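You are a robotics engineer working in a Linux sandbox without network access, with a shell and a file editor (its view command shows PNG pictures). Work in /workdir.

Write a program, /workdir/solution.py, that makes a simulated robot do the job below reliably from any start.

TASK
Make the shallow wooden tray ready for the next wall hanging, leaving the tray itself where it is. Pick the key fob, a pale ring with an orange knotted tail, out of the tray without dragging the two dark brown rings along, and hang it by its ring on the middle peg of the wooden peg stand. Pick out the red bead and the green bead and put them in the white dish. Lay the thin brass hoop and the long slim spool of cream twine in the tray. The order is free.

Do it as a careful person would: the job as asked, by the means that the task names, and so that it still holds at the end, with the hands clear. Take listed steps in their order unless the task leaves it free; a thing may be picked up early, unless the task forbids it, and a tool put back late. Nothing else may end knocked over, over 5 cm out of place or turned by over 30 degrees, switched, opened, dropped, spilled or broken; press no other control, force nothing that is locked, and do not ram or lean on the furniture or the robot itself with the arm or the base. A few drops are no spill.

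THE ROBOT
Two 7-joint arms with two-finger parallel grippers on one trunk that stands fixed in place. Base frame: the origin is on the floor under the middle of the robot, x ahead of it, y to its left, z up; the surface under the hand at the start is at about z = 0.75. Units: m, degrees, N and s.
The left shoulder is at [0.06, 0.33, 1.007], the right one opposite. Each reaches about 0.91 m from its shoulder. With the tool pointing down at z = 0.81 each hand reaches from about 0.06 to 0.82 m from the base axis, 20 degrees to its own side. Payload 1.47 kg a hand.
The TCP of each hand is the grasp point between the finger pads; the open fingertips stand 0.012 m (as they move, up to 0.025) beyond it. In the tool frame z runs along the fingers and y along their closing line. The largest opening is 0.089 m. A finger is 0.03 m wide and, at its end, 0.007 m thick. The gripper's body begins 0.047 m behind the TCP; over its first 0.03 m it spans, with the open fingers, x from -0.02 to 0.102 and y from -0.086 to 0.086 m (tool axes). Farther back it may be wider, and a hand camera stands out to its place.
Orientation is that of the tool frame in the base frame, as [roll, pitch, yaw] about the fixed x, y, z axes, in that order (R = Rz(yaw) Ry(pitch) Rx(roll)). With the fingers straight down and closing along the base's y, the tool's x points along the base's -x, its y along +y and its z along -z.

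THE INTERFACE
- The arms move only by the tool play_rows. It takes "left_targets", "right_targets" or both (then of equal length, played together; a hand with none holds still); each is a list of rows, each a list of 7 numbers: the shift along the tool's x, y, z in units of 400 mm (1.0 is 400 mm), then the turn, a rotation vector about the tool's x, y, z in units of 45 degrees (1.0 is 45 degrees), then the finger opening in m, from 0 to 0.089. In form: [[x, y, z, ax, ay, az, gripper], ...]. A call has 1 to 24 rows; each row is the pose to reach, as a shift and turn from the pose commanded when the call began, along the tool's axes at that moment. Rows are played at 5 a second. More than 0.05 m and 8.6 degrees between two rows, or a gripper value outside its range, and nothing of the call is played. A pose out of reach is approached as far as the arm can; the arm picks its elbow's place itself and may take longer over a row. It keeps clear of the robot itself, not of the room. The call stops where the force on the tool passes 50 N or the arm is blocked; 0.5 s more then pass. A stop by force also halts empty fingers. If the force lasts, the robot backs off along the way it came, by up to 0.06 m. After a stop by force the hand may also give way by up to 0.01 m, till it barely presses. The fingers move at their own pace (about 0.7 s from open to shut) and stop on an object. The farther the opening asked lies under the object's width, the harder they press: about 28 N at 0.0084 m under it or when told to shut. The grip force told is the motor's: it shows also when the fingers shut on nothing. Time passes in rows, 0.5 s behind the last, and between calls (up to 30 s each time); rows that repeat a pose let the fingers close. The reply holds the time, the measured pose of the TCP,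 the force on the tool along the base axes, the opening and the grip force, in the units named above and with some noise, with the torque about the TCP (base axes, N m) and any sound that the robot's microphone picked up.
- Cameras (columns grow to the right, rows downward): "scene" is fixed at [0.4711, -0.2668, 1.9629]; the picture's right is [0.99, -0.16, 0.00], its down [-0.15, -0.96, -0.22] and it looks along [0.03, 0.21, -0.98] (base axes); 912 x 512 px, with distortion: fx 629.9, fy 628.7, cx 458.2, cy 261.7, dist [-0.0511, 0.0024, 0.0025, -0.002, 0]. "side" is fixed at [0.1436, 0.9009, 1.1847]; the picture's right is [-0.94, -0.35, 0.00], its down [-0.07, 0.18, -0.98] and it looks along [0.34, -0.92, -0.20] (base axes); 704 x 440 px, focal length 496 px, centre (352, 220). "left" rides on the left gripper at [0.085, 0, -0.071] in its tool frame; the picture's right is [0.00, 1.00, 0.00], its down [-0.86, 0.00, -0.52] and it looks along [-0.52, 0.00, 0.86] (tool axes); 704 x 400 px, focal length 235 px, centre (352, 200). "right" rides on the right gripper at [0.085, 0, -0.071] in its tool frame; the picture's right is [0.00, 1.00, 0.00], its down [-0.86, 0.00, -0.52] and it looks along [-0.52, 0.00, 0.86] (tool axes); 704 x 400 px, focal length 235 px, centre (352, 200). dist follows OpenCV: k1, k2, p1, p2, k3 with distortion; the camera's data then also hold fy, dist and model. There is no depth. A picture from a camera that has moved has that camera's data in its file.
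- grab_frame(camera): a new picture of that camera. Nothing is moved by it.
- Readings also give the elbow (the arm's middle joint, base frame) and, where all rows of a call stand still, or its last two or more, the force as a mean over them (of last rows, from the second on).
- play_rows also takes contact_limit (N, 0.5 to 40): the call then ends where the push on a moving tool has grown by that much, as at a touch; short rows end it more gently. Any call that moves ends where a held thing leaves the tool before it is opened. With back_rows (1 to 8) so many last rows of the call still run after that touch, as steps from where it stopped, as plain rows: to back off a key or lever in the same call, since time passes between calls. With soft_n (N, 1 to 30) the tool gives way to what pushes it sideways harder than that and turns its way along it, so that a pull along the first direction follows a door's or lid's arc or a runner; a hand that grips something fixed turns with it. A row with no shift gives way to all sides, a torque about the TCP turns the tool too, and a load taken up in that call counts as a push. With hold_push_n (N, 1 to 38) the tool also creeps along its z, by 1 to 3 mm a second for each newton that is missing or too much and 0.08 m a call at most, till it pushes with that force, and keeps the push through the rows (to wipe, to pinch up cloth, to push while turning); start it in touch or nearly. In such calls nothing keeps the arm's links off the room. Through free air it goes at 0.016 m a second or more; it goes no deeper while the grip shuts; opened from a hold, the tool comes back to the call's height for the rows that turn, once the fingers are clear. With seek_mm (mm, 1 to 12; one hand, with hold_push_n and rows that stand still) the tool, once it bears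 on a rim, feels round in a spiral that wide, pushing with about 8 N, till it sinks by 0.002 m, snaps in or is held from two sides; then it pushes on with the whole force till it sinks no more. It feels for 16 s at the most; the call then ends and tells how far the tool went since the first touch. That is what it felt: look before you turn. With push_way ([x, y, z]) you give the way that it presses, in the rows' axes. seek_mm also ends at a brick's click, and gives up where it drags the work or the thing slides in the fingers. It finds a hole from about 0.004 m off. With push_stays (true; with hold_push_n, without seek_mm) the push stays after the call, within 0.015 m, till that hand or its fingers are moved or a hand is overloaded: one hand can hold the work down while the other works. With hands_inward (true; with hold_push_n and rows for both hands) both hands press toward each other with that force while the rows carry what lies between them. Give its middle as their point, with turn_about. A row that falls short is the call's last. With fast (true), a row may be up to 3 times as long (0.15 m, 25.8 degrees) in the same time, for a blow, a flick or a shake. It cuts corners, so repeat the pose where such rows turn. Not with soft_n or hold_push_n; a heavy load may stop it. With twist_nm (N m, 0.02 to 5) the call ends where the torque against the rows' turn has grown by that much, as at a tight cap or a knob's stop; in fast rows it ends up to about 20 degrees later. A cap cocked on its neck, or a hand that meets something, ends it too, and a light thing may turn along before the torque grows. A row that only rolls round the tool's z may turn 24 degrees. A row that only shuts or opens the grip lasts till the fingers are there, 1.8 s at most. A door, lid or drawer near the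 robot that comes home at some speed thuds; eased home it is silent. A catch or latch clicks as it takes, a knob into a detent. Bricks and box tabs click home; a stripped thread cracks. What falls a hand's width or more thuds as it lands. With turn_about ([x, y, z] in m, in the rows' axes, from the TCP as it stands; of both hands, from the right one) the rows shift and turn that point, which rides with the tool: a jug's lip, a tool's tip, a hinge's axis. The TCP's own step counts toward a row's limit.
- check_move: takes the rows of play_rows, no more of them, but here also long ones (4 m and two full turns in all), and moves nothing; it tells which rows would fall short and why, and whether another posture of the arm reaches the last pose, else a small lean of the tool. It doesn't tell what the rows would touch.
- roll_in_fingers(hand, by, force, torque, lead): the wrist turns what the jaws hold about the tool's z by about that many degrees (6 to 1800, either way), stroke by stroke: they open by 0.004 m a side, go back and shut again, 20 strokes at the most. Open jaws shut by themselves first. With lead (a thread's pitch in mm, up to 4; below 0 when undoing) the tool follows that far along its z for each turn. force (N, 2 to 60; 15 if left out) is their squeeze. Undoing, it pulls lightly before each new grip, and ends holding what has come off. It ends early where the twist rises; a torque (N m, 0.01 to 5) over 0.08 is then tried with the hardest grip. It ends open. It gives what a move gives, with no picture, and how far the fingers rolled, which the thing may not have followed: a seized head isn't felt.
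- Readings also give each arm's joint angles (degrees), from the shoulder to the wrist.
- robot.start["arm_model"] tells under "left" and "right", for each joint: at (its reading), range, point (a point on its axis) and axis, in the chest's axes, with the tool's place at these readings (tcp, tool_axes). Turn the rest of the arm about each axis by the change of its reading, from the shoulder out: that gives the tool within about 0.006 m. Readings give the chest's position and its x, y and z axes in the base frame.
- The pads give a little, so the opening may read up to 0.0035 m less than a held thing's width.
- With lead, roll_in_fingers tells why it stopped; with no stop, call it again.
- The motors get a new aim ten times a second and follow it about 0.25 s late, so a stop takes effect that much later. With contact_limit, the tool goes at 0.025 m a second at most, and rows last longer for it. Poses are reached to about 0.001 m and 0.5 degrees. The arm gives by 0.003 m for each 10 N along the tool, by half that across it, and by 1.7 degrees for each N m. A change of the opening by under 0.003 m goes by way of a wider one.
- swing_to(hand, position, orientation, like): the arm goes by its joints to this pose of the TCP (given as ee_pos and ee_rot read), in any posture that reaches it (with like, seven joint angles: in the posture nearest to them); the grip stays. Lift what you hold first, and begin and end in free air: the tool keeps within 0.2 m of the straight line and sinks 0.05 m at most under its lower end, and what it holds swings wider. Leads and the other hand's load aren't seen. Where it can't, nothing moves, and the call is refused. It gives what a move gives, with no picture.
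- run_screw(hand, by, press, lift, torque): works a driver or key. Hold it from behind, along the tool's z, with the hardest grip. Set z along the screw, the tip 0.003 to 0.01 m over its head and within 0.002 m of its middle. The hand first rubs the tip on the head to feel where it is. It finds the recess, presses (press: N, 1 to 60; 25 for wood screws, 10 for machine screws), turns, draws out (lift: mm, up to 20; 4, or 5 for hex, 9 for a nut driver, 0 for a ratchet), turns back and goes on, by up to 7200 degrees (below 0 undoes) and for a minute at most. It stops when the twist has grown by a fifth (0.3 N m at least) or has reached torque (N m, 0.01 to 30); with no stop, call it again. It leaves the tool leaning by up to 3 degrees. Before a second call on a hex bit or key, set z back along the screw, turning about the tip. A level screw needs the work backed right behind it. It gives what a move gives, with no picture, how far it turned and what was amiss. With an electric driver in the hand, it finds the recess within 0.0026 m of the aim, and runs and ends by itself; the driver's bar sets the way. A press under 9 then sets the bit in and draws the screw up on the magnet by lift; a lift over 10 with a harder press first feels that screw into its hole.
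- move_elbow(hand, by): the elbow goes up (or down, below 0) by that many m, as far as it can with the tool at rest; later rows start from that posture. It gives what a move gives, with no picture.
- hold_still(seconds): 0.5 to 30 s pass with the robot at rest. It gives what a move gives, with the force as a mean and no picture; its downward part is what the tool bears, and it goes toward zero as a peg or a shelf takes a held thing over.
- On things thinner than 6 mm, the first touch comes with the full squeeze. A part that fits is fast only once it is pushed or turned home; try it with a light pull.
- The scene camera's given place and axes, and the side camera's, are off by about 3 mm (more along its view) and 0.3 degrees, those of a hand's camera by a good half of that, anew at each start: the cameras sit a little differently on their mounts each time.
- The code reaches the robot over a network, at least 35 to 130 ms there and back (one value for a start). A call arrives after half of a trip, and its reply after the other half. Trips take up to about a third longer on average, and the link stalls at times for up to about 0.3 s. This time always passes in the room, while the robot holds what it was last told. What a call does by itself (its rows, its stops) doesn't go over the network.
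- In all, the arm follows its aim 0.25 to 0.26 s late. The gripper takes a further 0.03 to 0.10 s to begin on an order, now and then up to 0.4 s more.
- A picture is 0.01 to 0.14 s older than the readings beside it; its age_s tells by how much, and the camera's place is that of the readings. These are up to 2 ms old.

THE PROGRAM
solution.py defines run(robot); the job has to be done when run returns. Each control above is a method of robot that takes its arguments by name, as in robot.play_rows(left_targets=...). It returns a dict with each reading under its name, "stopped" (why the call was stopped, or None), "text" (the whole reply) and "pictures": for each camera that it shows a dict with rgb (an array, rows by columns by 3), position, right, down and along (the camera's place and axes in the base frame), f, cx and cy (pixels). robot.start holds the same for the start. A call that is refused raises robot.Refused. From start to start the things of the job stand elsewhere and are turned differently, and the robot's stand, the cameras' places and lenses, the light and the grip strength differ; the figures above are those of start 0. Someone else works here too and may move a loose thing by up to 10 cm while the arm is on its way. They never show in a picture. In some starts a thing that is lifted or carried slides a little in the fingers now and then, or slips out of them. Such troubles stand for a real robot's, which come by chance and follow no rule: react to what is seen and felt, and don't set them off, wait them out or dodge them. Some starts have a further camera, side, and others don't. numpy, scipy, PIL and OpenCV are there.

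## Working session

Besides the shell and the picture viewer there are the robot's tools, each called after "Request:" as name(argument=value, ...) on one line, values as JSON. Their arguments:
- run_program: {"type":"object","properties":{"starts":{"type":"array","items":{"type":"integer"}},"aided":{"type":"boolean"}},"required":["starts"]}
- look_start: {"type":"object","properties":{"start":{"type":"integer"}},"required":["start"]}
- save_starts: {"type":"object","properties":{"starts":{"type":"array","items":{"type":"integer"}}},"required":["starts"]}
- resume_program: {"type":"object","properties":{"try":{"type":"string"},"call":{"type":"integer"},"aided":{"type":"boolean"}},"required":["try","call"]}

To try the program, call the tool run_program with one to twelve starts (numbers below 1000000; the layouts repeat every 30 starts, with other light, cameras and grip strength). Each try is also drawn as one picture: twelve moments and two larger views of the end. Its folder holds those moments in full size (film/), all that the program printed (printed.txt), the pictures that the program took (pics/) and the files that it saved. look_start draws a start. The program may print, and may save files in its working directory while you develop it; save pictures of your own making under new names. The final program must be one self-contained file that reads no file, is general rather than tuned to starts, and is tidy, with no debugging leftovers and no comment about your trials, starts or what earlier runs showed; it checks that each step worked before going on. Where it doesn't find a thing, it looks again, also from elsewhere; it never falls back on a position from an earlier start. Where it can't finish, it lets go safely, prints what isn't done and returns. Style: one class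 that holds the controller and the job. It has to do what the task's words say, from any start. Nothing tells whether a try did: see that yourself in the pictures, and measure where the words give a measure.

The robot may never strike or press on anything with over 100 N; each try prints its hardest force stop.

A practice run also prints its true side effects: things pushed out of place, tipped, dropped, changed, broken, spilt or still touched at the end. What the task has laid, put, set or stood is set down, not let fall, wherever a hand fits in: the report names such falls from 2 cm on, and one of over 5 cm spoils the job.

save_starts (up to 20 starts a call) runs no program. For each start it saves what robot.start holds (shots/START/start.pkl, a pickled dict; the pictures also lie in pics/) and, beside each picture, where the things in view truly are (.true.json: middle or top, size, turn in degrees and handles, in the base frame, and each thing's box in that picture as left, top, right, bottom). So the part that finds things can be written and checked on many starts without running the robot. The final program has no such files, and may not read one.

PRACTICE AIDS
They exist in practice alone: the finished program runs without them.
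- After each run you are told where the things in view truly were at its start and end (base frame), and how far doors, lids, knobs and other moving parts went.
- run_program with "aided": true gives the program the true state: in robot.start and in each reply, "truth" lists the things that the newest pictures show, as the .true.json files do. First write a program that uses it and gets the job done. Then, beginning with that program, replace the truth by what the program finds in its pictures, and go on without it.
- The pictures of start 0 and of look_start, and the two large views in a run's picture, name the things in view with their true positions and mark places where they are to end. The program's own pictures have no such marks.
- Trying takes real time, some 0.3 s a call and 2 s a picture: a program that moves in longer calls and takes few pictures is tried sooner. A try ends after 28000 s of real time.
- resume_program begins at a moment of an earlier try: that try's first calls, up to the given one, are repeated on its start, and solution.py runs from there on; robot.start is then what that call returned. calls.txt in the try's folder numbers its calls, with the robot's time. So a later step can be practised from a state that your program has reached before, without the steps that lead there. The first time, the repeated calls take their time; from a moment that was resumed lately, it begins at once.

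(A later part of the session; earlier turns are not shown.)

```bash
cd /workdir; sed -n 1,560p dev/job.py
```

```text
"""Ready the tray: beads into the dish, key fob onto the middle peg, hoop and spool into the tray.

Places on the table are complex numbers x + iy in the base frame (m); angles are in degrees.
A hand's attitude is a heading (the way its camera side points) and a tilt (0 down, 90 level).
"""
import math

import cv2
import numpy as np
from scipy import ndimage, optimize
from scipy.spatial.transform import Rotation


def unit(degrees):
    return np.exp(1j * np.radians(degrees))


def bearing(way):
    return np.angle(way, deg=True)


def xyz(place, z):
    return np.stack(np.broadcast_arrays(np.real(place), np.imag(place), z), -1)


def circle(*radii, count=72):
    """Points on circles round the origin."""
    return np.outer(radii, unit(np.arange(count) * 360 / count)).ravel()


def grid(xs, ys):
    return np.add.outer(np.asarray(xs), 1j * np.asarray(ys)).ravel()


def rectangle(half, count=24):
    """Points on a rectangle round the origin: first its two sides along x, then the two along y."""
    along = np.linspace(-1, 1, count)
    return np.r_[grid(half[0] * along, (-half[1], half[1])), grid((-half[0], half[0]), half[1] * along)]


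def attitude(heading, tilt):
    return Rotation.from_euler('ZY', (heading, -tilt), degrees=True).as_matrix() @ np.diag([1, -1, -1])


def fingertip(opening):
    """How far the fingertips stand beyond the TCP: the fingers swing on links."""
    return math.sqrt(0.055 ** 2 - (opening / 2 - 0.009) ** 2) - 0.030


# Shapes of the things
TABLE = 0.75
FLOOR = TABLE + 0.005  # of the tray and of the dish
TRAY_OUTER, TRAY_INNER, TRAY_RIM = (0.125, 0.085), (0.119, 0.079), TABLE + 0.026
DISH_RADIUS, DISH_FLAT, DISH_RIM = 0.0825, 0.06, TABLE + 0.033
BEAD_RADIUS, HOOP_RADIUS, SPOOL_HALF, SPOOL_RADIUS = 0.012, 0.059, 0.0755, 0.019
RING_RADIUS, RING_TUBE, TAIL_WIDTH, TAIL_END = 0.024, 0.005, 0.0148, 0.112
DARK_RINGS = {'large ring': 0.0295, 'small ring': 0.024}
FLAT = ('fob', 'hoop', *DARK_RINGS)
TOPS = {'tray': TRAY_RIM, 'dish': DISH_RIM, **dict.fromkeys(('fob', *DARK_RINGS), FLOOR + 2 * RING_TUBE)}
PEG_LENGTH, PEG_HEIGHT, PLATE_TOP = 0.072, TABLE + 0.387, TABLE + 0.018
OUTLINES = {
    'tray': np.r_[rectangle(TRAY_INNER, 80), rectangle(TRAY_OUTER, 80)],
    'dish': circle(DISH_FLAT, 0.07, DISH_RADIUS, count=120),
    'stand': rectangle((0.08, 0.16), 80) - 0.014,
    'red bead': circle(0.005, BEAD_RADIUS, count=16),
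    'green bead': circle(0.005, BEAD_RADIUS, count=16),
    'fob': np.r_[circle(RING_RADIUS + RING_TUBE), rectangle((0.044, TAIL_WIDTH / 2)) - 0.068],
    'hoop': circle(HOOP_RADIUS + 0.002),
    'spool': np.r_[grid(np.linspace(-1, 1, 24) * SPOOL_HALF, (-SPOOL_RADIUS, SPOOL_RADIUS)),
                   grid((-SPOOL_HALF, SPOOL_HALF), (-0.01, 0, 0.01))],
    **{name: circle(radius - RING_TUBE, radius + RING_TUBE) for name, radius in DARK_RINGS.items()}}

# How each kind is gripped: the opening before, the widths that tell of a good hold, the opening that
# lets it go, the TCP's height over the ground, the tilt, and where its middle may lie from the TCP.
# The hoop is held well only when its curve is wedged across the whole width of the pads.
GRIPS = {
    'bead': dict(opening=0.044, widths=(0.017, 0.028), release=0.032, height=0.029, tilt=0,
                 offsets=(0, 0.005, -0.005, 0.009, -0.009)),
    'fob': dict(opening=0.034, widths=(0.005, 0.018), release=0.04, height=0.0245, tilt=0, offsets=(0.048,)),
    'hoop': dict(opening=0.02, widths=(0.0061, 0.01), release=0.015, height=0.025, tilt=0,
                 offsets=(1j * HOOP_RADIUS, -1j * HOOP_RADIUS)),
    'spool': dict(opening=0.056, widths=(0.03, 0.043), release=0.05, height=0.035, tilt=15, offsets=(0,))}

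# The match that counts as a sighting, and the colour that the pictures are balanced to
CLOTH_TINT = np.array([1.03, 1, 0.955])
SURE = {'tray': 0.58, 'dish': 0.5, 'stand': 0.4, 'ring': 0.6, 'bead': 0.55, 'fob': 0.58, 'hoop': 0.4, 'spool': 0.65}

# The robot's places
HANDS = ('left', 'right')
CAMERA = np.array([0.085, 0, -0.071])
OPEN, WRIST_RANGE = 0.089, 160
CARRY, LOW_VIEW, HIGH_VIEW, OVERHEAD = TABLE + 0.078, TABLE + 0.115, TABLE + 0.24, TABLE + 0.35
REST = {'left': 0.38 + 0.44j, 'right': 0.38 - 0.44j}
LOOKOUTS = (0.4 - 0.25j, 0.42 + 0.25j, 0.3 + 0j)
WORK_MIDDLE, WORK_HALF = 0.55 + 0j, 0.6
ATTEMPTS = 8


def kind(name):
    return name.split()[-1]


class TrayJob:
    """Finds each thing with the hand cameras, moves it, and looks again until it lies where it should."""

    def __init__(self, robot):
        self.robot = robot
        self.reading = robot.start
        self.shoulder = {hand: complex(*robot.start['arm_model'][hand]['point'][0][:2]) for hand in HANDS}
        self.commanded = {hand: self.pose(hand) for hand in HANDS}
        self.opening = dict.fromkeys(HANDS, OPEN)
        self.rest_joints = {}
        self.hand = None  # the one that is away from its rest
        self.held = None  # what it holds, how, and where that was taken
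        self.things = {}  # last known poses
        self.fallen = None  # what has slipped out of the fingers and not been taken up again
        self.on_peg = False  # the fob, as far as is known
        self.gains = {camera: self.white_balance(pic['rgb']) for camera, pic in robot.start['pictures'].items()}
        self.overview = [self.develop(hand, robot.start['pictures'][hand]) for hand in HANDS]

    # ------------------------------------------------------------------ the job

    def run(self):
        steps = ('red bead', 'green bead', 'fob', 'hoop', 'spool')
        try:
            self.survey()
            undone = [name for name in steps if not self.put_away(name)]
            undone += [name for name in reversed(steps) if name not in undone and not self.put_away(name)]
            self.use(None)
        except (LookupError, RuntimeError, self.robot.Refused) as trouble:
            print(f'The job is not done: {trouble}.')
            self.back_off()
        else:
            print(f"Not in its place: {', '.join(undone)}." if undone else 'All is in its place.')

    def survey(self):
        """Turn both hands to their rests, and find the stand, the tray and the dish."""
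        for hand in HANDS:
            self.move(hand, REST[hand], OVERHEAD, 0, 15)
            self.rest_joints[hand] = self.reading[hand + '_joint angles']
        stand = self.find_stand(self.overview, 0.7 + 0j, 0.36)[0]
        for lookout in LOOKOUTS:
            if stand['score'] > 0.6 * SURE['stand']:
                break
            self.travel(self.use(self.nearer_hand(lookout)), lookout, OVERHEAD, 0, 60)
            stand = self.find_stand([self.look(self.hand)], 0.7 + 0j, 0.36)[0]
        self.things['stand'] = stand
        for name in ('dish', 'tray'):
            self.locate(name)

    def put_away(self, name):
        """Bring a thing to its place, unless it is seen there. Tells whether it is there."""
        for attempt in range(ATTEMPTS + 1):
            try:
                if not self.held and self.is_in_place(name):
                    return True
                if attempt < ATTEMPTS:
                    if not self.held:
                        self.pick(name)
                    {'bead': self.lay_in_dish, 'fob': self.hang}.get(kind(name), self.lay_in_tray)()
            except LookupError as trouble:
                print(f'{name}: {trouble}.')
                break
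            except (RuntimeError, self.robot.Refused) as trouble:
                print(f'{name}: {trouble}.')
                self.back_off()
        self.put_back()
        if self.held:
            raise RuntimeError(f'the {name} cannot be laid down')
        return False

    def is_in_place(self, name):
        if name == 'fob':
            self.on_peg = self.on_peg and self.fob_hangs()
            if self.on_peg:
                return True
        self.locate(name)
        if kind(name) == 'bead':
            return abs(self.things[name]['at'] - self.things['dish']['at']) < DISH_FLAT + 0.005
        return name not in ('fob', self.fallen) and self.inside('tray', self.outline(name), TRAY_OUTER).all()

    def pick(self, name):
        grip, self.fallen = GRIPS[kind(name)], None
        hand = self.use(self.hand_for(name, self.things[name]['at']))
        heading, offset = self.plan_grasp(name)
        self.opening[hand] = grip['opening']
        self.travel(hand, self.things[name]['at'] - offset * unit(heading), CARRY, heading, grip['tilt'])
        seen = self.things[name]['at']
        if not self.confirm(name, self.look(hand), 0.04 if name == 'spool' else 0.02):
            raise RuntimeError('no longer where it was seen')
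        if name == 'spool':  # from here its near end shows too poorly to tell the place along its length
            way = unit(self.things[name]['angle'])
            self.things[name]['at'] -= ((self.things[name]['at'] - seen) / way).real * way
        if name in ('fob', 'spool'):
            heading, offset = self.plan_grasp(name, heading)

        # The hoop is pinched at neighbouring places until the width tells that its wire is well wedged.
        for tries, heading in enumerate(heading + np.tile((0, 10, -10), 2)):
            place = self.things[name]['at'] - offset * unit(heading)
            self.close_on(name, place, heading)
            if name != 'hoop' or not 0.003 < self.width(hand) < 0.0075 - 0.0002 * tries:
                break
        self.held = dict(name=name, offset=offset, angle=self.things[name]['angle'] - heading,
                         taken=(place, heading, grip['tilt']))
        del self.things[name]
        self.check_hold()
        self.move(hand, place, self.carry_height(), heading, grip['tilt'], step=0.012, still=0)

    def close_on(self, name, place, heading):
        """Sink over a thing and shut the fingers.

        Flat things are taken with the fingertips on the ground. With something in the way, they shut just above that.
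        """
        hand, grip = self.hand, GRIPS[kind(name)]
        z = self.ground(place) + grip['height']
        if self.opening[hand] != grip['opening']:
            self.set_opening(hand, grip['opening'])
        self.move(hand, place, max(self.stance(hand)[2], z + 0.003), heading, grip['tilt'])
        hurdle = self.top_between_pads(name, place, heading) + fingertip(grip['opening'])
        reached = self.lower(hand, max(z - 0.008 * (name in ('fob', 'hoop')), hurdle))
        cramped = reached > z + 0.006
        if cramped:
            self.move(hand, z=reached + 0.002 + fingertip(grip['widths'][0]) - fingertip(grip['opening']))
        elif name == 'hoop':
            self.move(hand, z=reached - 0.0015, still=2)
        self.set_opening(hand, 0)
        if cramped and self.width(hand) < grip['widths'][0]:
            if kind(name) in ('bead', 'fob'):
                self.draw_free(name)
            raise RuntimeError('the fingers had no room beside it')

    def draw_free(self, name):
        """Set the shut fingertips on a bead or into the fob's ring, and draw it toward open ground."""
        hand, place, clearances = self.hand, self.things[name]['at'], self.clearances(name)
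        way = max(circle(1, count=24), key=lambda way: sum(clearance(self.outline(name) + shift * way)
                                                           for clearance in clearances for shift in (0.008, 0.016, 0.025)))
        heading = min(self.headings(place, bearing(way), 180), key=lambda along: abs(along - self.stance(hand)[3]))
        self.travel(hand, place, CARRY, heading, 0)
        self.lower(hand, self.ground(place) + fingertip(0) + 0.002)
        self.move(hand, place + 0.025 * way, step=0.003, **({} if name == 'fob' else dict(hold_push_n=1.5)))
        self.move(hand, z=CARRY, step=0.012)

    def lay_in_dish(self):
        pic = self.look_before_laying('dish', lambda z: self.view(self.things['dish']['at'], z, tilt=18))
        line = np.arange(-0.048, 0.049, 0.004)
        middles = self.things['dish']['at'] + grid(line, line)[abs(grid(line, line)) < DISH_FLAT - BEAD_RADIUS]
        self.lay_in('dish', *self.plan_spot(middles, self.dish_contents(pic), 0.01), GRIPS['bead']['tilt'])

    def lay_in_tray(self):
        tilt = GRIPS[self.held['name']]['tilt']

        def plan():
            tray = self.things['tray']
            middles = grid(np.arange(-0.06, 0.061, 0.003), np.arange(-0.03, 0.031, 0.003))
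            return self.plan_spot(tray['at'] + middles * unit(tray['angle']), [], 0.009)

        def look_down(z):
            place, heading = plan()
            self.travel(self.hand, place, z, heading, tilt)
            return self.look(self.hand)

        pic = self.look_before_laying('tray', look_down)
        self.find_rings(pic)
        if self.held['name'] == 'spool':
            self.held['offset'] = self.find_held_spool(pic)
        self.lay_in('tray', *plan(), tilt)

    def look_before_laying(self, name, look_from):
        """Make sure of where a vessel stands, from as low as will do. What the hand holds hides a part of it."""
        for z in (self.carry_height(), self.carry_height(), LOW_VIEW, HIGH_VIEW):
            pic = look_from(z)
            if self.confirm(name, pic, 0.12, leeway=0.024):
                return pic
        self.put_back()
        self.locate(name)
        raise RuntimeError(f'the {name} was not where it had been seen')

    def lay_in(self, vessel, place, heading, tilt):
        if not self.set_down(place, heading, tilt, leeway=0.014):
            self.put_back()
            self.locate(vessel)
            raise RuntimeError(f'it came to rest too high over the {vessel}')

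    def set_down(self, place, heading, tilt, leeway=math.inf):
        """Lower the held thing until it rests; if that is low enough, let go and rise. Tells whether it was."""
        hand, grip = self.hand, GRIPS[kind(self.held['name'])]
        self.travel(hand, place, self.carry_height(), heading, tilt, still=0)
        z = self.ground(place) + grip['height']
        if self.lower(hand, z - 0.008) > z + leeway:
            return False
        self.forget_hold()
        self.set_opening(hand, grip['release'])
        self.move(hand, place, CARRY, heading, tilt, step=0.012)
        return True

    def put_back(self):
        """Lay the held thing, if any, down where it was taken."""
        for _ in range(3):
            try:
                if self.held:
                    self.set_down(*self.held['taken'])
            except (RuntimeError, self.robot.Refused) as trouble:
                print(f'While laying it back: {trouble}.')
                self.back_off()

    def hang(self):
        hand, stand = self.hand, self.things['stand']
        ring = np.array([self.held['offset'].real, 0, 0.021])

        def ring_to(gap, z=PEG_HEIGHT, **options):
            stand = self.things['stand']
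            tcp = xyz(stand['at'] - gap * unit(stand['angle']), z) - attitude(stand['angle'], 90) @ ring
            return self.move(hand, complex(*tcp[:2]), tcp[2], stand['angle'], 90, **options)

        if self.stance(hand)[4] < 45:
            self.travel(hand, stand['at'] - (0.26 + 0.05j) * unit(stand['angle']), CARRY, stand['angle'], 0)
        for gap, half in ((0.21 + 0.05j, 0.13), (0.13, 0.02)):
            ring_to(gap, step=0.025, still=2)
            pic = self.look(hand)
            if not self.spot('stand', pic, self.things['stand']['at'], half):
                raise RuntimeError('the stand is not where it was seen')
            ring = self.find_held_ring(pic)
        self.on_peg = True
        for aside in (0, 0.004, -0.008):
            ring[1] += aside
            ring_to(PEG_LENGTH + 0.025, step=0.015)
            if not ring_to(0.028, step=0.004, contact_limit=2):
                break
        else:
            raise RuntimeError('the ring bumped against the peg')
        if not ring_to(0.028, PEG_HEIGHT - 0.028, step=0.002, still=0, contact_limit=2):
            ring_to(0.028)
            raise RuntimeError('the ring did not come to rest on the peg')
        self.held = None
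        self.things['fob'] = dict(at=self.things['stand']['at'] - 0.05 * unit(stand['angle']), angle=0)
        self.set_opening(hand, GRIPS['fob']['release'])
        ring_to(0.2, PEG_HEIGHT - 0.012, step=0.02)

    def fob_hangs(self):
        """Look from the front for the orange tail under the middle peg."""
        hand, stand = self.use('right'), self.things['stand']
        self.opening[hand] = OPEN
        self.travel(hand, stand['at'] - 0.22 * unit(stand['angle']), PEG_HEIGHT - 0.06, stand['angle'], 90)
        for _ in range(3):
            pic = self.look(hand)
            self.spot('stand', pic, self.things['stand']['at'], 0.12)
            if self.tail_under_peg(pic) > 0.6:
                return True
            self.move(hand, still=8)
        return False

    def back_off(self):
        """Draw the hand back from whatever it was at."""
        if not self.hand:
            return
        x, y, z, _, tilt = self.stance(self.hand)
        try:
            if not self.held:
                self.set_opening(self.hand, max(self.opening[self.hand], self.width(self.hand) + 0.012))
            if tilt > 45:
                self.move(self.hand, complex(x, y) - self.intrusion(complex(x, y), 0.2), step=0.015)
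            else:
                self.move(self.hand, z=max(z, CARRY), step=0.012)
        except (RuntimeError, self.robot.Refused) as trouble:
            print(f'While backing off: {trouble}.')

    # ------------------------------------------------------------------ what the hand holds

    def carry_height(self):
        """Just clear of the rims, so that what slips does not fall far."""
        return CARRY - 0.01 * (bool(self.held) and self.held['name'] == 'hoop')

    def check_hold(self):
        low, high = GRIPS[kind(self.held['name'])]['widths']
        if not low < self.width(self.hand) < high:
            if self.stance(self.hand)[2] > self.carry_height() - 0.01:
                self.fallen = self.held['name']
            self.forget_hold()
            raise RuntimeError('the fingers do not hold it')

    def forget_hold(self):
        """Note the held thing as lying under the hand."""
        x, y, _, heading, _ = self.stance(self.hand)
        self.things[self.held['name']] = dict(at=complex(x, y) + self.held['offset'] * unit(heading),
                                              angle=heading + self.held['angle'])
        self.held = None

    # ------------------------------------------------------------------ planning

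    def outline(self, name):
        return self.things[name]['at'] + OUTLINES[name] * unit(self.things[name]['angle'])

    def inside(self, name, places, half):
        local = (places - self.things[name]['at']) / unit(self.things[name]['angle'])
        return (abs(local.real) < half[0]) & (abs(local.imag) < half[1])

    def ground(self, place):
        """The height of what a thing at this place lies on."""
        if 'tray' in self.things and self.inside('tray', place, TRAY_INNER):
            return FLOOR
        if 'dish' in self.things and abs(place - self.things['dish']['at']) < DISH_RADIUS:
            return FLOOR
        return PLATE_TOP if self.inside('stand', place, (0.088, 0.16)) else TABLE

    def intrusion(self, place, gap):
        """The shift by which a place lies nearer than gap to the stand's front."""
        stand = self.things['stand']
        local = (place - stand['at']) / unit(stand['angle'])
        return max(local.real + gap, 0) * (abs(local.imag) < 0.27) * unit(stand['angle'])

    def nearer_hand(self, place):
        return 'left' if place.imag > 0.15 else 'right'

    def hand_for(self, name, place):
        """The dish and the peg are the right hand's work, as far as it reaches."""
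        if kind(name) not in ('hoop', 'spool') and abs(place - self.shoulder['right']) < 0.7:
            return 'right'
        return self.nearer_hand(place)

    def outward(self, place, hand=None):
        return bearing(place - self.shoulder[hand or self.hand])

    def headings(self, place, first, spacing):
        """Evenly spaced headings, held to what the wrist can take at this place."""
        outward = self.outward(place)
        return outward + np.clip(bearing(unit(np.arange(0, 360, spacing) + first - outward)), -WRIST_RANGE, WRIST_RANGE)

    @staticmethod
    def clearance(obstacles):
        """A function that gives the least distance of each row of places from the obstacles."""
        def cells(places):
            mm = (places - WORK_MIDDLE) * 1000 + 700.5 + 700.5j
            return tuple(np.clip(part, 0, 1400).astype(int) for part in (mm.real, mm.imag))

        free = np.ones((1401, 1401), np.uint8)
        free[cells(obstacles)] = 0
        distance = cv2.distanceTransform(free, cv2.DIST_L2, cv2.DIST_MASK_PRECISE) / 1000
        return lambda places: distance[cells(places)].min(-1)

    def room(self, clearance, places, heading, opening):
        """The room left round the fingers, and between the upper hand and the stand."""
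        places = np.asarray(places)[..., None]
        pads = opening / 2 + np.linspace(0, 0.011, 4)
        fingers = grid(np.linspace(-0.015, 0.015, 11), np.r_[pads, -pads])
        body = np.r_[grid((-0.04, 0.04), (-0.09, -0.04, 0, 0.04, 0.09)), grid((0.08, 0.125), (-0.04, 0, 0.04))]
        stand = self.things['stand']
        posts = stand['at'] + grid((0, 0.022), (-0.136, -0.114, 0.114, 0.136)) * unit(stand['angle'])
        return np.minimum(clearance(places + fingers * unit(heading)),
                          abs(places + np.subtract.outer(body * unit(heading), posts).ravel()).min(-1) - 0.03)

    def obstacles(self, *ignored):
        return np.concatenate([self.outline(name) for name in self.things
                               if name not in ignored and not (name == 'fob' and self.on_peg)])

    def clearances(self, name):
        """From all other things, and from the tall ones alone."""
        return self.clearance(self.obstacles(name)), self.clearance(self.obstacles(name, *FLAT))

    def top_between_pads(self, name, place, heading):
        """The height of the tallest other thing that the fingers would clamp at this place, or 0."""
        def clamped(other):
            local = (self.outline(other) - place) / unit(heading)
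            return ((abs(local.real) < 0.01) & (abs(local.imag) < GRIPS[kind(name)]['opening'] / 2)).any()

        return max((TOPS[other] for other in self.things if other != name and other in TOPS and clamped(other)), default=0)

    def plan_grasp(self, name, near=None):
        """The heading and the side from which the fingers have the most room, with little turning.

        The hoop is best taken so that it points to the tray's free end: it creeps out of the pads on a long way.
        If it leans on something, it is taken at its foot.
        """
        thing, grip = self.things[name], GRIPS[kind(name)]
        wish = self.outward(thing['at']) if near is None else near
        clearances = self.clearances(name)
        free_end = sum(self.things['tray']['at'] - self.things[ring]['at'] for ring in DARK_RINGS if ring in self.things)
        pointing = 0.4 * free_end + 0.1 * thing.get('lean', 0) * unit(thing['angle']) if name == 'hoop' else 0

        def worth(way):
            heading, reach = way[0], way[1] * unit(way[0])
            rooms = [self.room(clearance, thing['at'] - reach, heading, grip['opening']) for clearance in clearances]
            return (0.01 * np.sqrt(np.clip(rooms, 0, 0.015) / 0.015).sum() + (reach * np.conj(pointing)).real
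                    - max(self.top_between_pads(name, thing['at'] - reach, heading) - TABLE, 0)
                    - 0.3 * abs(reach) - abs(heading - wish) * (1e-4 if name == 'spool' else 2e-5))

        headings = self.headings(thing['at'], thing['angle'], {'fob': 360, 'spool': 180}.get(name, 10))
        return max(((heading, offset) for heading in headings for offset in grip['offsets']), key=worth)

    def plan_spot(self, middles, contents, enough):
        """Where and how to set the held thing down, so that it and the opening fingers have room.

        The spool has to cross the hoop: with one end inside it, it still rests on the tray's floor.
        """
        name, offset = self.held['name'], self.held['offset']
        clearance = self.clearance(np.r_[self.obstacles('hoop'), contents])
        shape = OUTLINES[name] if name != 'hoop' else np.r_[OUTLINES[name], circle(0.03, count=12)]
        rings = [self.things[ring]['at'] for ring in DARK_RINGS if ring in self.things]
        plans, now = [], self.stance(self.hand)[3]
        for heading in self.headings(middles.mean(), now, 4 if name == 'spool' else 15):
            way, places = unit(heading + self.held['angle']), middles - offset * unit(heading)
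            worth = np.minimum(clearance(middles[:, None] + shape * way).clip(max=enough),
                               self.room(clearance, places, heading, GRIPS[kind(name)]['release']))
            if name == 'hoop' and rings:
                worth += 0.05 * abs(middles[:, None] - rings).min(1)
            elif name == 'spool' and 'hoop' in self.things:
                ends = middles[:, None] + np.array([-1, 1]) * SPOOL_HALF * way
                worth -= 0.05 * abs(ends - self.things['hoop']['at']).min(1)
            else:
                worth -= 0.01 * abs(middles - middles.mean())
            plans.append((worth.max() - 1e-5 * abs(heading - now), places[worth.argmax()], heading))
        return max(plans, key=lambda plan: plan[0])[1:]

    # ------------------------------------------------------------------ moving

    def pose(self, hand):
        return (np.array(self.reading[hand + '_ee_pos']),
                Rotation.from_euler('xyz', self.reading[hand + '_ee_rot'], degrees=True).as_matrix())

    def width(self, hand):
        return self.reading[hand + '_width']

    def stance(self, hand):
        """The commanded pose as x, y, z, heading and tilt, the heading counted the way the wrist is wound."""
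        position, axes = self.commanded[hand]
        outward = self.outward(complex(*position[:2]), hand)
        heading = outward + bearing(1j * complex(*axes[:2, 1]) / unit(outward))
        return np.r_[position, heading, math.degrees(math.atan2(axes[2, 0], -axes[2, 2]))]

    def move(self, hand, place=None, z=None, heading=None, tilt=None, step=0.04, still=1, **options):
        """Go in a straight line and stand for some rows. Tells whether a touch ended the move."""
        wanted = ((None, None) if place is None else (place.real, place.imag)) + (z, heading, tilt)
        end = np.array([old if new is None else new for old, new in zip(self.stance(hand), wanted)])

        def rows_left(step):
            return max(math.dist(self.stance(hand)[:3], end[:3]) / step, math.dist(self.stance(hand)[3:], end[3:]) / 7.5)

        while True:
            before = rows_left(0.03)
            steps = [*np.linspace(self.stance(hand), end, math.ceil(rows_left(step)) + 1)[1:], *[end] * still] or [end]
            stop = self.play(hand, [(q[:3], attitude(*q[3:])) for q in steps[:24]], **options)
            if 'as was asked' in stop:
                return True
            if 'left the tool' in stop:  # the grip's width has shown that it was only the spool's loose cord
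                continue
            if stop:
                raise RuntimeError(stop)
            if len(steps) <= 24 and rows_left(0.03) < 0.3:
                return False
            if rows_left(0.03) > before - 0.1:
                raise RuntimeError('the arm does not reach that far')

    def play(self, hand, poses, **options):
        """Play poses of the base frame and check the hold; gives the reason of a stop, if any."""
        position, axes = self.commanded[hand]
        rows = [np.r_[axes.T @ (point - position) / 0.4, Rotation.from_matrix(axes.T @ turn).as_rotvec(degrees=True) / 45,
                      self.opening[hand]].tolist() for point, turn in poses]
        self.reading = self.robot.play_rows(**{hand + '_targets': rows}, **options)
        stop, (position, axes) = self.reading['stopped'] or '', self.pose(hand)
        if not stop and math.dist(position, poses[-1][0]) < 0.012:
            position = (position + poses[-1][0]) / 2
```

```bash
cd /workdir; sed -n 560,1050p dev/job.py
```

```text
            position = (position + poses[-1][0]) / 2
            axes = Rotation.from_matrix([axes, poses[-1][1]]).mean().as_matrix()
        self.commanded[hand] = position, axes
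        if self.held:
            self.check_hold()
        return stop

    def set_opening(self, hand, opening):
        self.opening[hand] = min(opening, OPEN)
        self.move(hand, still=5)

    def lower(self, hand, z):
        """Sink ever more slowly to z or to a touch; gives the height reached."""
        if not self.move(hand, z=z + 0.016, step=0.005, still=0, contact_limit=2):
            self.move(hand, z=z, step=0.0025, still=0, contact_limit=2)
        return self.pose(hand)[0][2]

    def travel(self, hand, place, z, heading, tilt, still=2):
        """Go over the things on the table, and come to rest."""
        if self.stance(hand)[4] > 75 > tilt:
            self.swing_to_rest(hand)
        if self.stance(hand)[2] < self.carry_height() - 0.005:
            self.move(hand, z=self.carry_height(), step=0.012)
        self.move(hand, place, z, heading, tilt, step=0.035 if self.held else 0.04, still=still)

    def swing_to_rest(self, hand):
        """The level hand lays the elbow on its side; a straight move from there would wind up the wrist."""
        turn = Rotation.from_matrix(attitude(0, 15)).as_euler('xyz', degrees=True)
        try:
            self.reading = self.robot.swing_to(hand=hand, position=xyz(REST[hand], OVERHEAD).tolist(),
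                                               orientation=turn.tolist(), like=self.rest_joints[hand])
        except self.robot.Refused as trouble:
            print(f'The arm keeps its posture: {trouble}')
        self.commanded[hand] = self.pose(hand)

    def use(self, hand):
        """Only one hand is out at a time."""
        if self.hand not in (hand, None):
            self.travel(self.hand, REST[self.hand], OVERHEAD, 0, 15)
        self.hand = hand
        return hand

    # ------------------------------------------------------------------ looking for things

    def look(self, camera):
        return self.develop(camera, self.robot.grab_frame(camera=camera)['pictures'][camera])

    def view(self, target, z, tilt=25):
        """A picture that shows the target just over the fingers, taken clear of the stand."""
        target -= self.intrusion(target, 0.1)
        heading, distance = self.outward(target), abs(target - self.shoulder[self.hand])
        tilt *= np.interp(distance, (0.26, 0.4), (0, 1))
        ahead, _, rise = attitude(0, tilt) @ CAMERA
        back = ahead + (z + rise - TRAY_RIM) * math.tan(math.radians(tilt - 15))
        if not self.held:
            self.opening[self.hand] = OPEN
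        self.travel(self.hand, target - back * unit(heading), z, heading, tilt)
        return self.look(self.hand)

    def find(self, name, pic, near, half, ground=None):
        """Poses within half of near at which the picture may show the thing, the best first."""
        ground = self.ground(near) if ground is None else ground
        found = {'stand': lambda: self.find_stand([pic], near, half),
                 'tray': lambda: self.find_tray(pic, near, half),
                 'dish': lambda: self.find_dish(pic, near, half),
                 'bead': lambda: self.find_bead(pic, near, half, ground, red=name == 'red bead'),
                 'fob': lambda: self.find_fob(pic, near, half, ground),
                 'hoop': lambda: self.find_hoop(pic, near, half, ground),
                 'spool': lambda: self.find_spool(pic, near, half, ground)}[kind(name)]()
        return [thing for thing in found if abs(thing['at'] - near) < 1.42 * half]

    def spot(self, name, pic, near, half):
        """Note the thing's pose if the picture clearly shows it, and tell whether it does."""
        found = self.find(name, pic, near, half)
        seen = bool(found) and found[0]['score'] >= SURE[kind(name)]
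        if seen:
            self.things[name] = found[0]
        return seen

    def confirm(self, name, pic, half, leeway=math.inf):
        """Whether the picture shows the thing, if only in part, at its known place. A clear sight renews the pose."""
        known = self.things[name]['at']
        for found in self.find(name, pic, known, half)[:1]:
            if found['score'] >= SURE[kind(name)]:
                self.things[name] = found
            return found['score'] > 0.6 * SURE[kind(name)] and abs(found['at'] - known) < leeway
        return False

    def guesses(self, name):
        """Places worth a close look: where the thing was, then what ever wider views suggest."""
        def hints(pics, near, half):
            found = sorted((thing for pic in pics for thing in self.find(name, pic, near, half)),
                           key=lambda thing: -thing['score'])
            places = []
            for thing in found:
                if thing['score'] > 0.4 * SURE[kind(name)] and all(abs(thing['at'] - place) > 0.12 for place in places):
                    places.append(thing['at'])
            return places[:3]

        if name in self.things:
            last = self.things[name]['at']
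            yield last
            yield from hints([self.view(last, HIGH_VIEW)], last, 0.25)
        else:
            yield from hints(self.overview, WORK_MIDDLE, WORK_HALF)
        for lookout in LOOKOUTS:
            self.use(self.nearer_hand(lookout))
            self.opening[self.hand] = OPEN
            self.travel(self.hand, lookout, OVERHEAD, 0, 30)
            yield from hints([self.look(self.hand)], WORK_MIDDLE, WORK_HALF)
        self.use(None)
        yield from hints([self.look('scene')], WORK_MIDDLE, WORK_HALF)

    def locate(self, name):
        """Search until the thing is seen from close by, and take stock of what lies round it."""
        for guess in self.guesses(name):
            for _ in range(3):
                if not 0.17 < abs(guess - self.shoulder[self.hand_for(name, guess)]) < 0.85:
                    break
                self.use(self.hand_for(name, guess))
                pic = self.view(guess, LOW_VIEW)
                found = self.find(name, pic, guess, 0.12)
                if not found or found[0]['score'] < 0.6 * SURE[kind(name)]:
                    break
                if abs(found[0]['at'] - guess) > 0.04:
                    guess = found[0]['at']
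                elif found[0]['score'] < SURE[kind(name)]:
                    break
                else:
                    self.things[name] = found[0]
                    return self.take_stock(pic, name)
        raise LookupError(f'the {name} is nowhere to be seen')

    def take_stock(self, pic, name):
        def close(other):
            return other in self.things and abs(self.things[other]['at'] - self.things[name]['at']) < 0.15

        for vessel in ('dish', 'tray'):
            if vessel != name and close(vessel):
                self.spot(vessel, pic, self.things[vessel]['at'], 0.1)
        if close('tray'):
            self.find_rings(pic)
            for other in ('red bead', 'green bead', 'fob'):
                if other != name and (other not in self.things or close(other)):
                    self.spot(other, pic, self.things['tray']['at'], 0.12)

    # ------------------------------------------------------------------ pictures

    @staticmethod
    def project(pic, points):
        """Pixel columns and rows of points in the base frame."""
        rel = points - pic['position']
        depth = rel @ pic['along']
        x, y = (rel @ pic[axis] / np.maximum(depth, 0.01) for axis in ('right', 'down'))
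        if 'dist' in pic:
            k1, k2, p1, p2, k3 = pic['dist']
            r2 = np.minimum(x * x + y * y, 2.0)
            gain = 1 + r2 * (k1 + r2 * (k2 + r2 * k3))
            x, y = (x * gain + 2 * p1 * x * y + p2 * (r2 + 2 * x * x),
                    y * gain + 2 * p2 * x * y + p1 * (r2 + 2 * y * y))
        columns = np.where(depth > 0.01, pic['f'] * x + pic['cx'] - 0.5, -1e4)
        return columns, pic.get('fy', pic['f']) * y + pic['cy'] - 0.5

    @staticmethod
    def white_balance(rgb):
        """Gains against a camera's colour cast: they give the palest things in view the tint of plain cloth."""
        pixels = cv2.blur(rgb[:-100], (5, 5)).reshape(-1, 3)
        pixels = pixels[pixels.max(1) < 245]
        white = np.median(pixels[pixels.min(1) >= np.percentile(pixels.min(1), 92)], 0)
        return np.clip(CLOTH_TINT * white[1] / white, 0.88, 1.12)

    def develop(self, camera, pic):
        """Add the picture's Lab colours and a mask of what the gripper leaves free."""
        rgb = np.where(pic['rgb'].min(-1, keepdims=True) > 250, 1, pic['rgb'] * self.gains[camera] / 255).clip(0, 1)
        pic = dict(pic, lab=cv2.cvtColor(np.float32(rgb), cv2.COLOR_RGB2Lab),
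                   free=np.ones(pic['rgb'].shape[:2], np.uint8))
        if camera in HANDS:
            position, axes = pic['tool'] = self.pose(camera)
            tip, pad = fingertip(self.width(camera)) + 0.002, self.width(camera) / 2 - 0.002
            profile = ((pad, tip), (pad + 0.012, tip), (pad + 0.024, -0.015), (pad, -0.05), (pad + 0.06, -0.05))
            for sides in ([(-1, 1)] if self.held else [(-1,), (1,)]):
                corners = np.array([(x, side * y, z) for side in sides for x in (-0.018, 0.018) for y, z in profile])
                pixels = np.stack(self.project(pic, position + corners @ axes.T), -1)
                cv2.fillConvexPoly(pic['free'], cv2.convexHull(np.int32(pixels)), 0)
            pic['free'][-40:] = 0
        return pic

    def top_view(self, pic, z, middle, half, step):
        """The picture resampled onto the level plane at height z: columns along x, rows along y."""
        line = np.arange(-round(half / step), round(half / step) + 1) * step
        places = middle + line[None, :] + 1j * line[:, None]
        u, v = np.float32(self.project(pic, xyz(places, z)))
        return dict(places=places, step=step, seen=cv2.remap(pic['free'], u, v, cv2.INTER_NEAREST),
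                    lab=cv2.remap(pic['lab'], u, v, cv2.INTER_LINEAR, borderMode=cv2.BORDER_REPLICATE))

    @staticmethod
    def sample(view, layer, places):
        cells = (np.atleast_1d(places) - view['places'][0, 0]) / view['step']
        return ndimage.map_coordinates(layer, [cells.imag, cells.real], order=1)

    @staticmethod
    def slope(image):
        return (cv2.Sobel(image, -1, 1, 0) + 1j * cv2.Sobel(image, -1, 0, 1)) / 8

    def edges(self, lab, seen, blur=1.0, faint=1.5, spread=1.0):
        """Edge normals with doubled angle: length 1 on a clear edge of either sign, 0 on plain ground."""
        slope = self.slope(cv2.GaussianBlur(lab, (0, 0), blur))
        field = (slope ** 2).sum(-1) / ((abs(slope) ** 2).sum(-1) + faint ** 2)
        return ndimage.gaussian_filter(field * cv2.erode(seen, np.ones((5, 5), np.uint8)), spread)

    @staticmethod
    def redness(lab):
        """About 40 on the red bead, 25 on the fob's tail, 10 on dark wood, 0 on other wood, -25 on green."""
        return (lab[..., 1] - 0.3 * np.where(lab[..., 1] > 0, abs(lab[..., 2]), 0)) * 70 / (lab[..., 0] + 16)

    @staticmethod
    def chroma(lab):
        return np.hypot(lab[..., 1], lab[..., 2]) * 70 / (lab[..., 0] + 16)

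    @staticmethod
    def climb(score, first, steps):
        """Maximise score from first on; gives the parameters and their score."""
        simplex = np.vstack([np.zeros(len(first)), np.eye(len(first))])
        fit = optimize.minimize(lambda q: -score(first + q * steps), simplex[0], method='Nelder-Mead',
                                options=dict(initial_simplex=simplex, xatol=0.05, fatol=1e-3))
        return first + fit.x * steps, -fit.fun

    def match(self, view, layer, points, weights, angles=(0,), count=1):
        """The best poses of a weighted point pattern on a layer; on an edge layer weights are normals squared."""
        spin = 2 if np.iscomplexobj(layer) else 0
        layer, step = layer * view['seen'], view['step']
        reach = int(abs(points).max() / step) + 2

        def sweep(angle, part):
            cells = np.round(points * unit(angle) / step) + reach * (1 + 1j)
            kernel = np.zeros((2 * reach + 1, 2 * reach + 1), np.float32)
            np.add.at(kernel, (cells.imag.astype(int), cells.real.astype(int)), part(weights * unit(spin * angle)))
            return cv2.filter2D(np.float32(part(layer)), -1, kernel, borderType=cv2.BORDER_CONSTANT)

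        def score(pose):
            values = self.sample(view, layer, complex(*pose[:2]) + points * unit(pose[2]))
            return (values * np.conj(weights * unit(spin * pose[2]))).real.sum()

        maps = [sweep(angle, np.real) + (sweep(angle, np.imag) if spin else 0) for angle in angles]
        best, turn = np.max(maps, 0), np.argmax(maps, 0)
        peaks = np.flatnonzero(best == ndimage.maximum_filter(best, int(0.04 / step)))
        found = []
        for peak in peaks[np.argsort(-best.flat[peaks])[:count]]:
            place = view['places'].flat[peak]
            (x, y, angle), value = self.climb(score, np.array([place.real, place.imag, angles[turn.flat[peak]]]),
                                              np.array([step, step, 1.5]))
            seen = np.average(self.sample(view, view['seen'], x + 1j * y + points * unit(angle)), weights=abs(weights))
            found.append(dict(at=x + 1j * y, angle=angle, evidence=value, score=value / max(seen, 0.7)))
        return sorted(found, key=lambda thing: -thing['evidence'])

    def match_circles(self, view, radii, count=1, faint=1.5):
        points = circle(*radii)
        return self.match(view, self.edges(view['lab'], view['seen'], faint=faint), points,
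                          (points / abs(points)) ** 2 / len(points), count=count)

    def match_lines(self, pic, field, points, tangents):
        """How well lines in space (the last axis but one) lie along the edges of a picture."""
        u, v = self.project(pic, points)
        u2, v2 = self.project(pic, points + 1e-3 * tangents)
        normals = 1j * np.exp(1j * np.arctan2(v2 - v, u2 - u))
        agree = (ndimage.map_coordinates(field, [v, u], order=1) * np.conj(normals) ** 2).real
        return agree.mean(-1) / np.maximum(ndimage.map_coordinates(pic['free'], [v, u], order=0).mean(-1), 0.7)

    # ------------------------------------------------------------------ recognising things

    def find_tray(self, pic, near, half):
        view = self.top_view(pic, TRAY_RIM, near, half + 0.15, 0.002 if half < 0.2 else 0.003)
        points = np.r_[rectangle(TRAY_OUTER), rectangle(TRAY_INNER)]
        return self.match(view, self.edges(view['lab'], view['seen']), points,
                          np.repeat([-1, 1, -1, 1], 48) / len(points) + 0j, np.arange(0, 180, 3), 3)

    def find_dish(self, pic, near, half):
        view = self.top_view(pic, DISH_RIM, near, half + 0.09, 0.002)
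        grey = np.float32(self.chroma(view['lab']) < 18)
        return [dish for dish in self.match_circles(view, [DISH_RADIUS], 3)
                if self.sample(view, grey, dish['at'] + circle(0.07)).mean() > 0.5]

    def dish_contents(self, pic):
        """Places in the dish that are not seen to be white."""
        dish = self.things['dish']['at']
        view = self.top_view(pic, FLOOR + BEAD_RADIUS, dish, DISH_FLAT, 0.0015)
        lab, within = view['lab'], abs(view['places'] - dish) < DISH_FLAT
        white = np.median(lab[within], 0)
        taken = (self.chroma(lab - white * (0, 1, 1)) > 9) | (lab[..., 0] < 0.4 * white[0]) | (view['seen'] == 0)
        return view['places'][within & ndimage.binary_opening(taken, iterations=2)]

    def find_rings(self, pic):
        """Note the two dark rings in the tray."""
        view = self.top_view(pic, FLOOR + 0.009, self.things['tray']['at'], 0.16, 0.001)
        redness = cv2.GaussianBlur(self.redness(view['lab']), (0, 0), 1.5)
        dark = np.clip(cv2.morphologyEx(redness, cv2.MORPH_TOPHAT, np.ones((17, 17), np.uint8)) / 6 - 0.15, 0, 1)
        weights = np.repeat([1, -0.5, -0.5], 72) / 72
        found = [(name, ring) for name, radius in DARK_RINGS.items()
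                 for ring in self.match(view, dark, circle(radius, radius - 0.01, radius + 0.01), weights, count=2)]
        noted = {}
        for name, ring in sorted(found, key=lambda pair: -pair[1]['score']):
            if (ring['evidence'] > SURE['ring'] and self.inside('tray', ring['at'], np.subtract(TRAY_INNER, 0.018))
                    and all(abs(ring['at'] - other['at']) > 0.03 for other in noted.values())):
                noted.setdefault(name, ring)
        self.things.update(noted)

    def find_hoop(self, pic, near, half, ground):
        view = self.top_view(pic, ground + 0.002, near, half + 0.11, 0.001 if half < 0.2 else 0.002)
        yellow = cv2.GaussianBlur(view['lab'] @ np.float32([0, -2, 1]) * 70 / (view['lab'][..., 0] + 16), (0, 0), 1)
        size = 2 * round(0.006 / view['step']) + 1
        wire = np.clip(cv2.morphologyEx(yellow, cv2.MORPH_TOPHAT, np.ones((size, size), np.uint8)) / 6 - 0.35, 0, 1)
        wire = cv2.GaussianBlur(wire, (0, 0), 1) * view['seen']
        points, weights = circle(*HOOP_RADIUS + np.array([0, -0.007, 0.007])), np.repeat([1, -0.5, -0.5], 72) / 72
        found = self.match(view, wire, points, weights, count=2)
        if half > 0.2 or found[0]['score'] > 0.8:
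            return found

        def image(points, at, angle, lean, foot):
            """Where the view shows a hoop that leans from its foot upward the way of angle."""
            camera, rising = complex(*pic['position'][:2]), (points.real + HOOP_RADIUS) * unit(lean)
            places = at + (rising.real - HOOP_RADIUS + 1j * points.imag) * unit(angle)
            return camera + (places - camera) * (pic['position'][2] - ground) / (pic['position'][2] - foot - rising.imag)

        def score(layer, pose):
            at, angle = complex(*pose[:2]), pose[2]
            places = image(points, at, angle, np.clip(pose[3], 0, 35), self.ground(at - HOOP_RADIUS * unit(angle)))
            return self.sample(view, layer, places) @ weights / max(self.sample(view, view['seen'], places).mean(), 0.7)

        soft, line = cv2.GaussianBlur(wire, (0, 0), 2), np.arange(-half, half + 1e-6, 0.004)
        middles, guesses = near + grid(line, line), []
        for angle in range(0, 360, 30):
            for lean in (12, 19, 26):
                values = self.sample(view, soft, image(points[:72:2], middles[:, None], angle, lean, ground)).mean(1)
                guesses.append((values.max(), middles[values.argmax()].real, middles[values.argmax()].imag, angle, lean))
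        for _, *pose in sorted(guesses, reverse=True)[:6]:
            for layer in (soft, wire):
                pose, value = self.climb(lambda q: score(layer, q), np.array(pose), np.array([0.002, 0.002, 15, 3]))
            if value > found[0]['score'] + 0.1 * ('lean' not in found[0]):
                found.insert(0, dict(at=complex(*pose[:2]), angle=pose[2], lean=np.clip(pose[3], 0, 35), score=value))
        return found

    def find_bead(self, pic, near, half, ground, red):
        view = self.top_view(pic, ground + 0.011, near, half + 0.03, 0.001 if half < 0.2 else 0.002)
        redness = cv2.GaussianBlur(self.redness(view['lab']), (0, 0), 1)
        paint = np.clip((redness - 20) / 12 if red else (-redness - 8) / 8, 0, 1) * (view['lab'][..., 0] > 8)
        found = self.match(view, paint, circle(0.005, 0.009, 0.026), np.repeat([0.5, 0.5, -2], 72) / 72, count=2)
        for bead in found:
            cells = view['places'][(paint > 0.5) & (abs(view['places'] - bead['at']) < 0.024)]
            if len(cells) > 5:
                middle = cv2.minAreaRect(np.float32(xyz(cells, 0)[:, :2] * 1000))[0]
                bead['at'] = complex(*middle) / 1000
        return found

    def find_fob(self, pic, near, half, ground):
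        """The pose is the ring's middle and the way from the tail to the ring."""
        view = self.top_view(pic, ground + 0.005, near, half + 0.12, 0.001 if half < 0.2 else 0.002)
        orange = cv2.GaussianBlur(np.clip((self.redness(view['lab']) - 9) / 8, 0, 1), (0, 0), 0.002 / view['step'])
        along = np.linspace(-0.038, 0.038, 20)
        points = np.r_[grid(along, (-0.004, 0.004)), grid(along, (-0.016, 0.016))]
        found = []
        for tail in self.match(view, orange, points, np.repeat([1, -1], 40) / 40, np.arange(0, 180, 6), 3):
            for end in (-1, 1):
                guess = tail['at'] + end * (TAIL_END + RING_RADIUS - RING_TUBE) / 2 * unit(tail['angle'])
                spot = self.top_view(pic, ground + 0.005, guess, 0.042, 0.001)
                ring = self.match_circles(spot, (RING_RADIUS - RING_TUBE, RING_RADIUS + RING_TUBE), faint=1.0)[0]
                if np.median(self.sample(spot, self.redness(spot['lab']), ring['at'] + circle(RING_RADIUS))) < 5:
                    found.append(dict(at=ring['at'], angle=bearing(ring['at'] - tail['at']),
                                      score=math.sqrt(max(tail['score'], 0) * max(ring['score'], 0))))
        return sorted(found, key=lambda thing: -thing['score'])

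    def find_held_ring(self, pic):
        """The middle of the held fob's ring in the tool frame. The grip narrows the ring as it does the tail."""
        position, axes = pic['tool']
        rims = circle(RING_RADIUS - RING_TUBE, RING_RADIUS + RING_TUBE)
        narrow = (1, min(self.width(self.hand) / TAIL_WIDTH, 1), 1)
        points, tangents = xyz(rims, 0) * narrow, xyz(1j * rims / abs(rims), 0) * narrow

        def score(field, middles):
            return self.match_lines(pic, field, position + (middles[..., None, :] + points) @ axes.T, tangents @ axes.T)

        coarse, fine = (self.edges(pic['lab'], pic['free'], blur, faint, blur) for blur, faint in ((3.0, 0.5), (1.5, 0.8)))
        middles = np.mgrid[0.02:0.08:0.002, -0.016:0.017:0.002, -0.005:0.046:0.005].reshape(3, -1).T
        middle = middles[score(coarse, middles).argmax()]
        for field in (coarse, fine):
            middle, value = self.climb(lambda q: score(field, q), middle, np.array([0.001, 0.001, 0.002]))
        if value < 0.25:
            self.put_back()
            raise RuntimeError('the ring does not stand upright over the fingers')
        return middle

    def tail_under_peg(self, pic):
        """How clearly a narrow orange strip hangs under the middle peg."""
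        stand, orange = self.things['stand'], np.float32(self.redness(pic['lab']) > 11)
        places = stand['at'] + (np.arange(-0.014, 0.015, 0.002)[:, None] + (0, -0.025, 0.025)) * 1j * unit(stand['angle'])
        heights = PEG_HEIGHT - np.linspace(0.05, 0.11, 30)
        u, v = self.project(pic, xyz(places[..., None] - 0.03 * unit(stand['angle']), heights))
        return (ndimage.map_coordinates(orange, [v, u], order=1).mean(-1) @ (1, -0.5, -0.5)).max()

    def find_spool(self, pic, near, half, ground):
        """The spool is a bar of cream windings that run across it; they are too fine to be seen from afar."""
        if pic['position'][2] > TABLE + 0.3:
            return self.find_cord_heaps(pic, near, half)
        view = self.top_view(pic, ground + 0.028, near, half + 0.1, 0.0007)
        soft, blue = cv2.GaussianBlur(view['lab'], (0, 0), 2.5), np.float32([1, 0, -0.6])  # blue is the last to wash out
        cream = (self.chroma(soft) < 19) & (soft[..., 0] > 0.4 * ndimage.maximum_filter(soft[..., 0], 31))
        fine = self.slope(cv2.GaussianBlur((view['lab'] - soft) @ blue, (0, 0), 0.7)) * ndimage.minimum_filter(cream, 7)
        rest = abs(self.slope(soft @ blue)) ** 2 + np.interp(soft[..., 0], (88, 98), (1.5, 0.15))
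        stripes = ndimage.gaussian_filter(fine ** 2, 3.5) / ndimage.gaussian_filter(abs(fine) ** 2 + rest, 3.5)
        stripes = (stripes / np.maximum(abs(stripes), 0.5))[::3, ::3]
        view = dict(places=view['places'][::3, ::3], seen=view['seen'][::3, ::3], step=3 * view['step'])
        along, across = np.linspace(-0.074, 0.074, 38), np.linspace(-0.011, 0.011, 5)
        parts = ((grid(along, across), 1.0), (grid(0.8 * along, (-0.022, -0.018, 0.018, 0.022)), -0.3),
                 (grid((-0.092, -0.085, 0.085, 0.092), across), -0.15))
        return self.match(view, stripes, np.concatenate([points for points, _ in parts]),
                          np.concatenate([np.full(len(points), weight / len(points)) for points, weight in parts]),
                          np.arange(0, 180, 6), 2)

    def find_held_spool(self, pic):
        """How far ahead of the TCP the held spool's middle lies: the windings stop at its far end."""
        x, y, z, heading, _ = self.stance(self.hand)
        ahead = np.arange(0.02, 0.135, 0.0005)
        places = complex(x, y) + (ahead[:, None] + 1j * np.linspace(-0.01, 0.01, 11)) * unit(heading)
        lab = cv2.remap(pic['lab'], *np.float32(self.project(pic, xyz(places, z))), cv2.INTER_LINEAR)
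        tint = lab[..., 1:] * 70 / (lab[..., :1] + 16)
        cream = np.linalg.norm(tint - np.median(tint[:30], (0, 1)), axis=-1) < 9
        ribs = ndimage.uniform_filter1d(abs(np.gradient(np.log(lab[..., 0] + 8), axis=0)), 5, 0) * cream
        wound = np.minimum(np.median(ribs, 1) / 0.05, 1)
        middle = ahead[np.cumsum(wound - 0.5).argmax()] + 0.001 - SPOOL_HALF
        if abs(middle) > 0.04:
            self.put_back()
            raise RuntimeError('it did not lie well in the fingers')
        return middle

    def find_cord_heaps(self, pic, near, half):
        """Places that look like bunched cream cord; they are hints and never count as a sighting."""
        view = self.top_view(pic, TABLE + 0.02, near, half, 0.003)
        light = view['lab'][..., 0]
        grain = abs(light - cv2.medianBlur(light, 5)) + abs(light - cv2.GaussianBlur(light, (0, 0), 2))
        cream = (self.chroma(view['lab']) < 20) & (cv2.GaussianBlur(light, (0, 0), 3) > 30)
        heap = cv2.GaussianBlur(np.minimum(grain, 8) * cv2.erode(cream * view['seen'], np.ones((5, 5))), (0, 0), 8)
        peaks = np.flatnonzero((heap == ndimage.maximum_filter(heap, 50)) & (heap > 1))
        return [dict(at=view['places'].flat[peak], angle=0, score=SURE['spool'] * (0.4 + heap.flat[peak] / 16))
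                for peak in peaks[np.argsort(-heap.flat[peaks])]]

    def find_stand(self, pics, near, half):
        """The pose is the root of the middle peg and the way from its tip to its root.

        The height is left free in the fit, to take up the error of the camera's mount.
        """
        low, high, root = TABLE + 0.36, TABLE + 0.404, PEG_HEIGHT - 0.008
        lines = [((0, -0.15, z), (0, 0.15, z), 16) for z in (low, high)]
        lines += [((x, -0.16, PLATE_TOP), (x, 0.16, PLATE_TOP), 8) for x in (-0.094, 0.066)]
        for s in (-1, 1):
            lines += [((0, s * 0.15, low), (0, s * 0.15, high), 10),
                      ((-0.094, s * 0.16, PLATE_TOP), (0.066, s * 0.16, PLATE_TOP), 6),
                      ((-0.004, s * 0.135, PLATE_TOP), (-0.004, s * 0.135, low), 12),
                      ((0.019, s * 0.115, PLATE_TOP), (0.019, s * 0.115, low), 12)]
            lines += [((0, s * 0.1, root + edge), (-PEG_LENGTH, s * 0.1, PEG_HEIGHT + edge), 4) for edge in (-0.005, 0.005)]
        for peg in (-0.1, 0, 0.1):
            tip = [(-PEG_LENGTH, peg + rim.real, PEG_HEIGHT + rim.imag) for rim in circle(0.005, count=12)]
            lines += [(a, b, 1) for a, b in zip(tip, tip[1:] + tip)]
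        points = np.vstack([np.linspace(a, b, count + 2)[1:-1] for a, b, count in lines])
        tangents = np.vstack([np.tile(np.subtract(b, a) / math.dist(a, b), (count, 1)) for a, b, count in lines])

        def score(fields, places, angle, rise=0):
            body, ways = (xyz((v[:, 0] + 1j * v[:, 1]) * unit(angle), v[:, 2]) for v in (points, tangents))
            return np.mean([self.match_lines(pic, field, xyz(places, rise)[..., None, :] + body, ways)
                            for pic, field in zip(pics, fields)], 0)

        coarse, fine = ([self.edges(pic['lab'], pic['free'], blur, faint, blur) for pic in pics]
                        for blur, faint in ((2.0, 0.7), (1.0, 1.5)))
        line = np.arange(-half, half + 1e-6, 0.008 if half > 0.05 else 0.003)
        places, angles = near + grid(line, line), np.arange(-30, 31, 6)
        scores = np.array([score(coarse, places, angle) for angle in angles])
        found = []
        for turn, cell in zip(*np.unravel_index(np.argsort(-scores, None)[:6], scores.shape)):
            pose = np.array([places[cell].real, places[cell].imag, angles[turn], 0])
            for fields in (coarse, fine):
                pose, value = self.climb(lambda q: score(fields, complex(*q[:2]), q[2], np.clip(q[3], -0.005, 0.005)),
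                                         pose, np.array([0.003, 0.003, 2, 0.002]))
            found.append(dict(at=complex(*pose[:2]), angle=pose[2], score=value))
        return sorted(found, key=lambda thing: -thing['score'])


def run(robot):
    TrayJob(robot).run()
```

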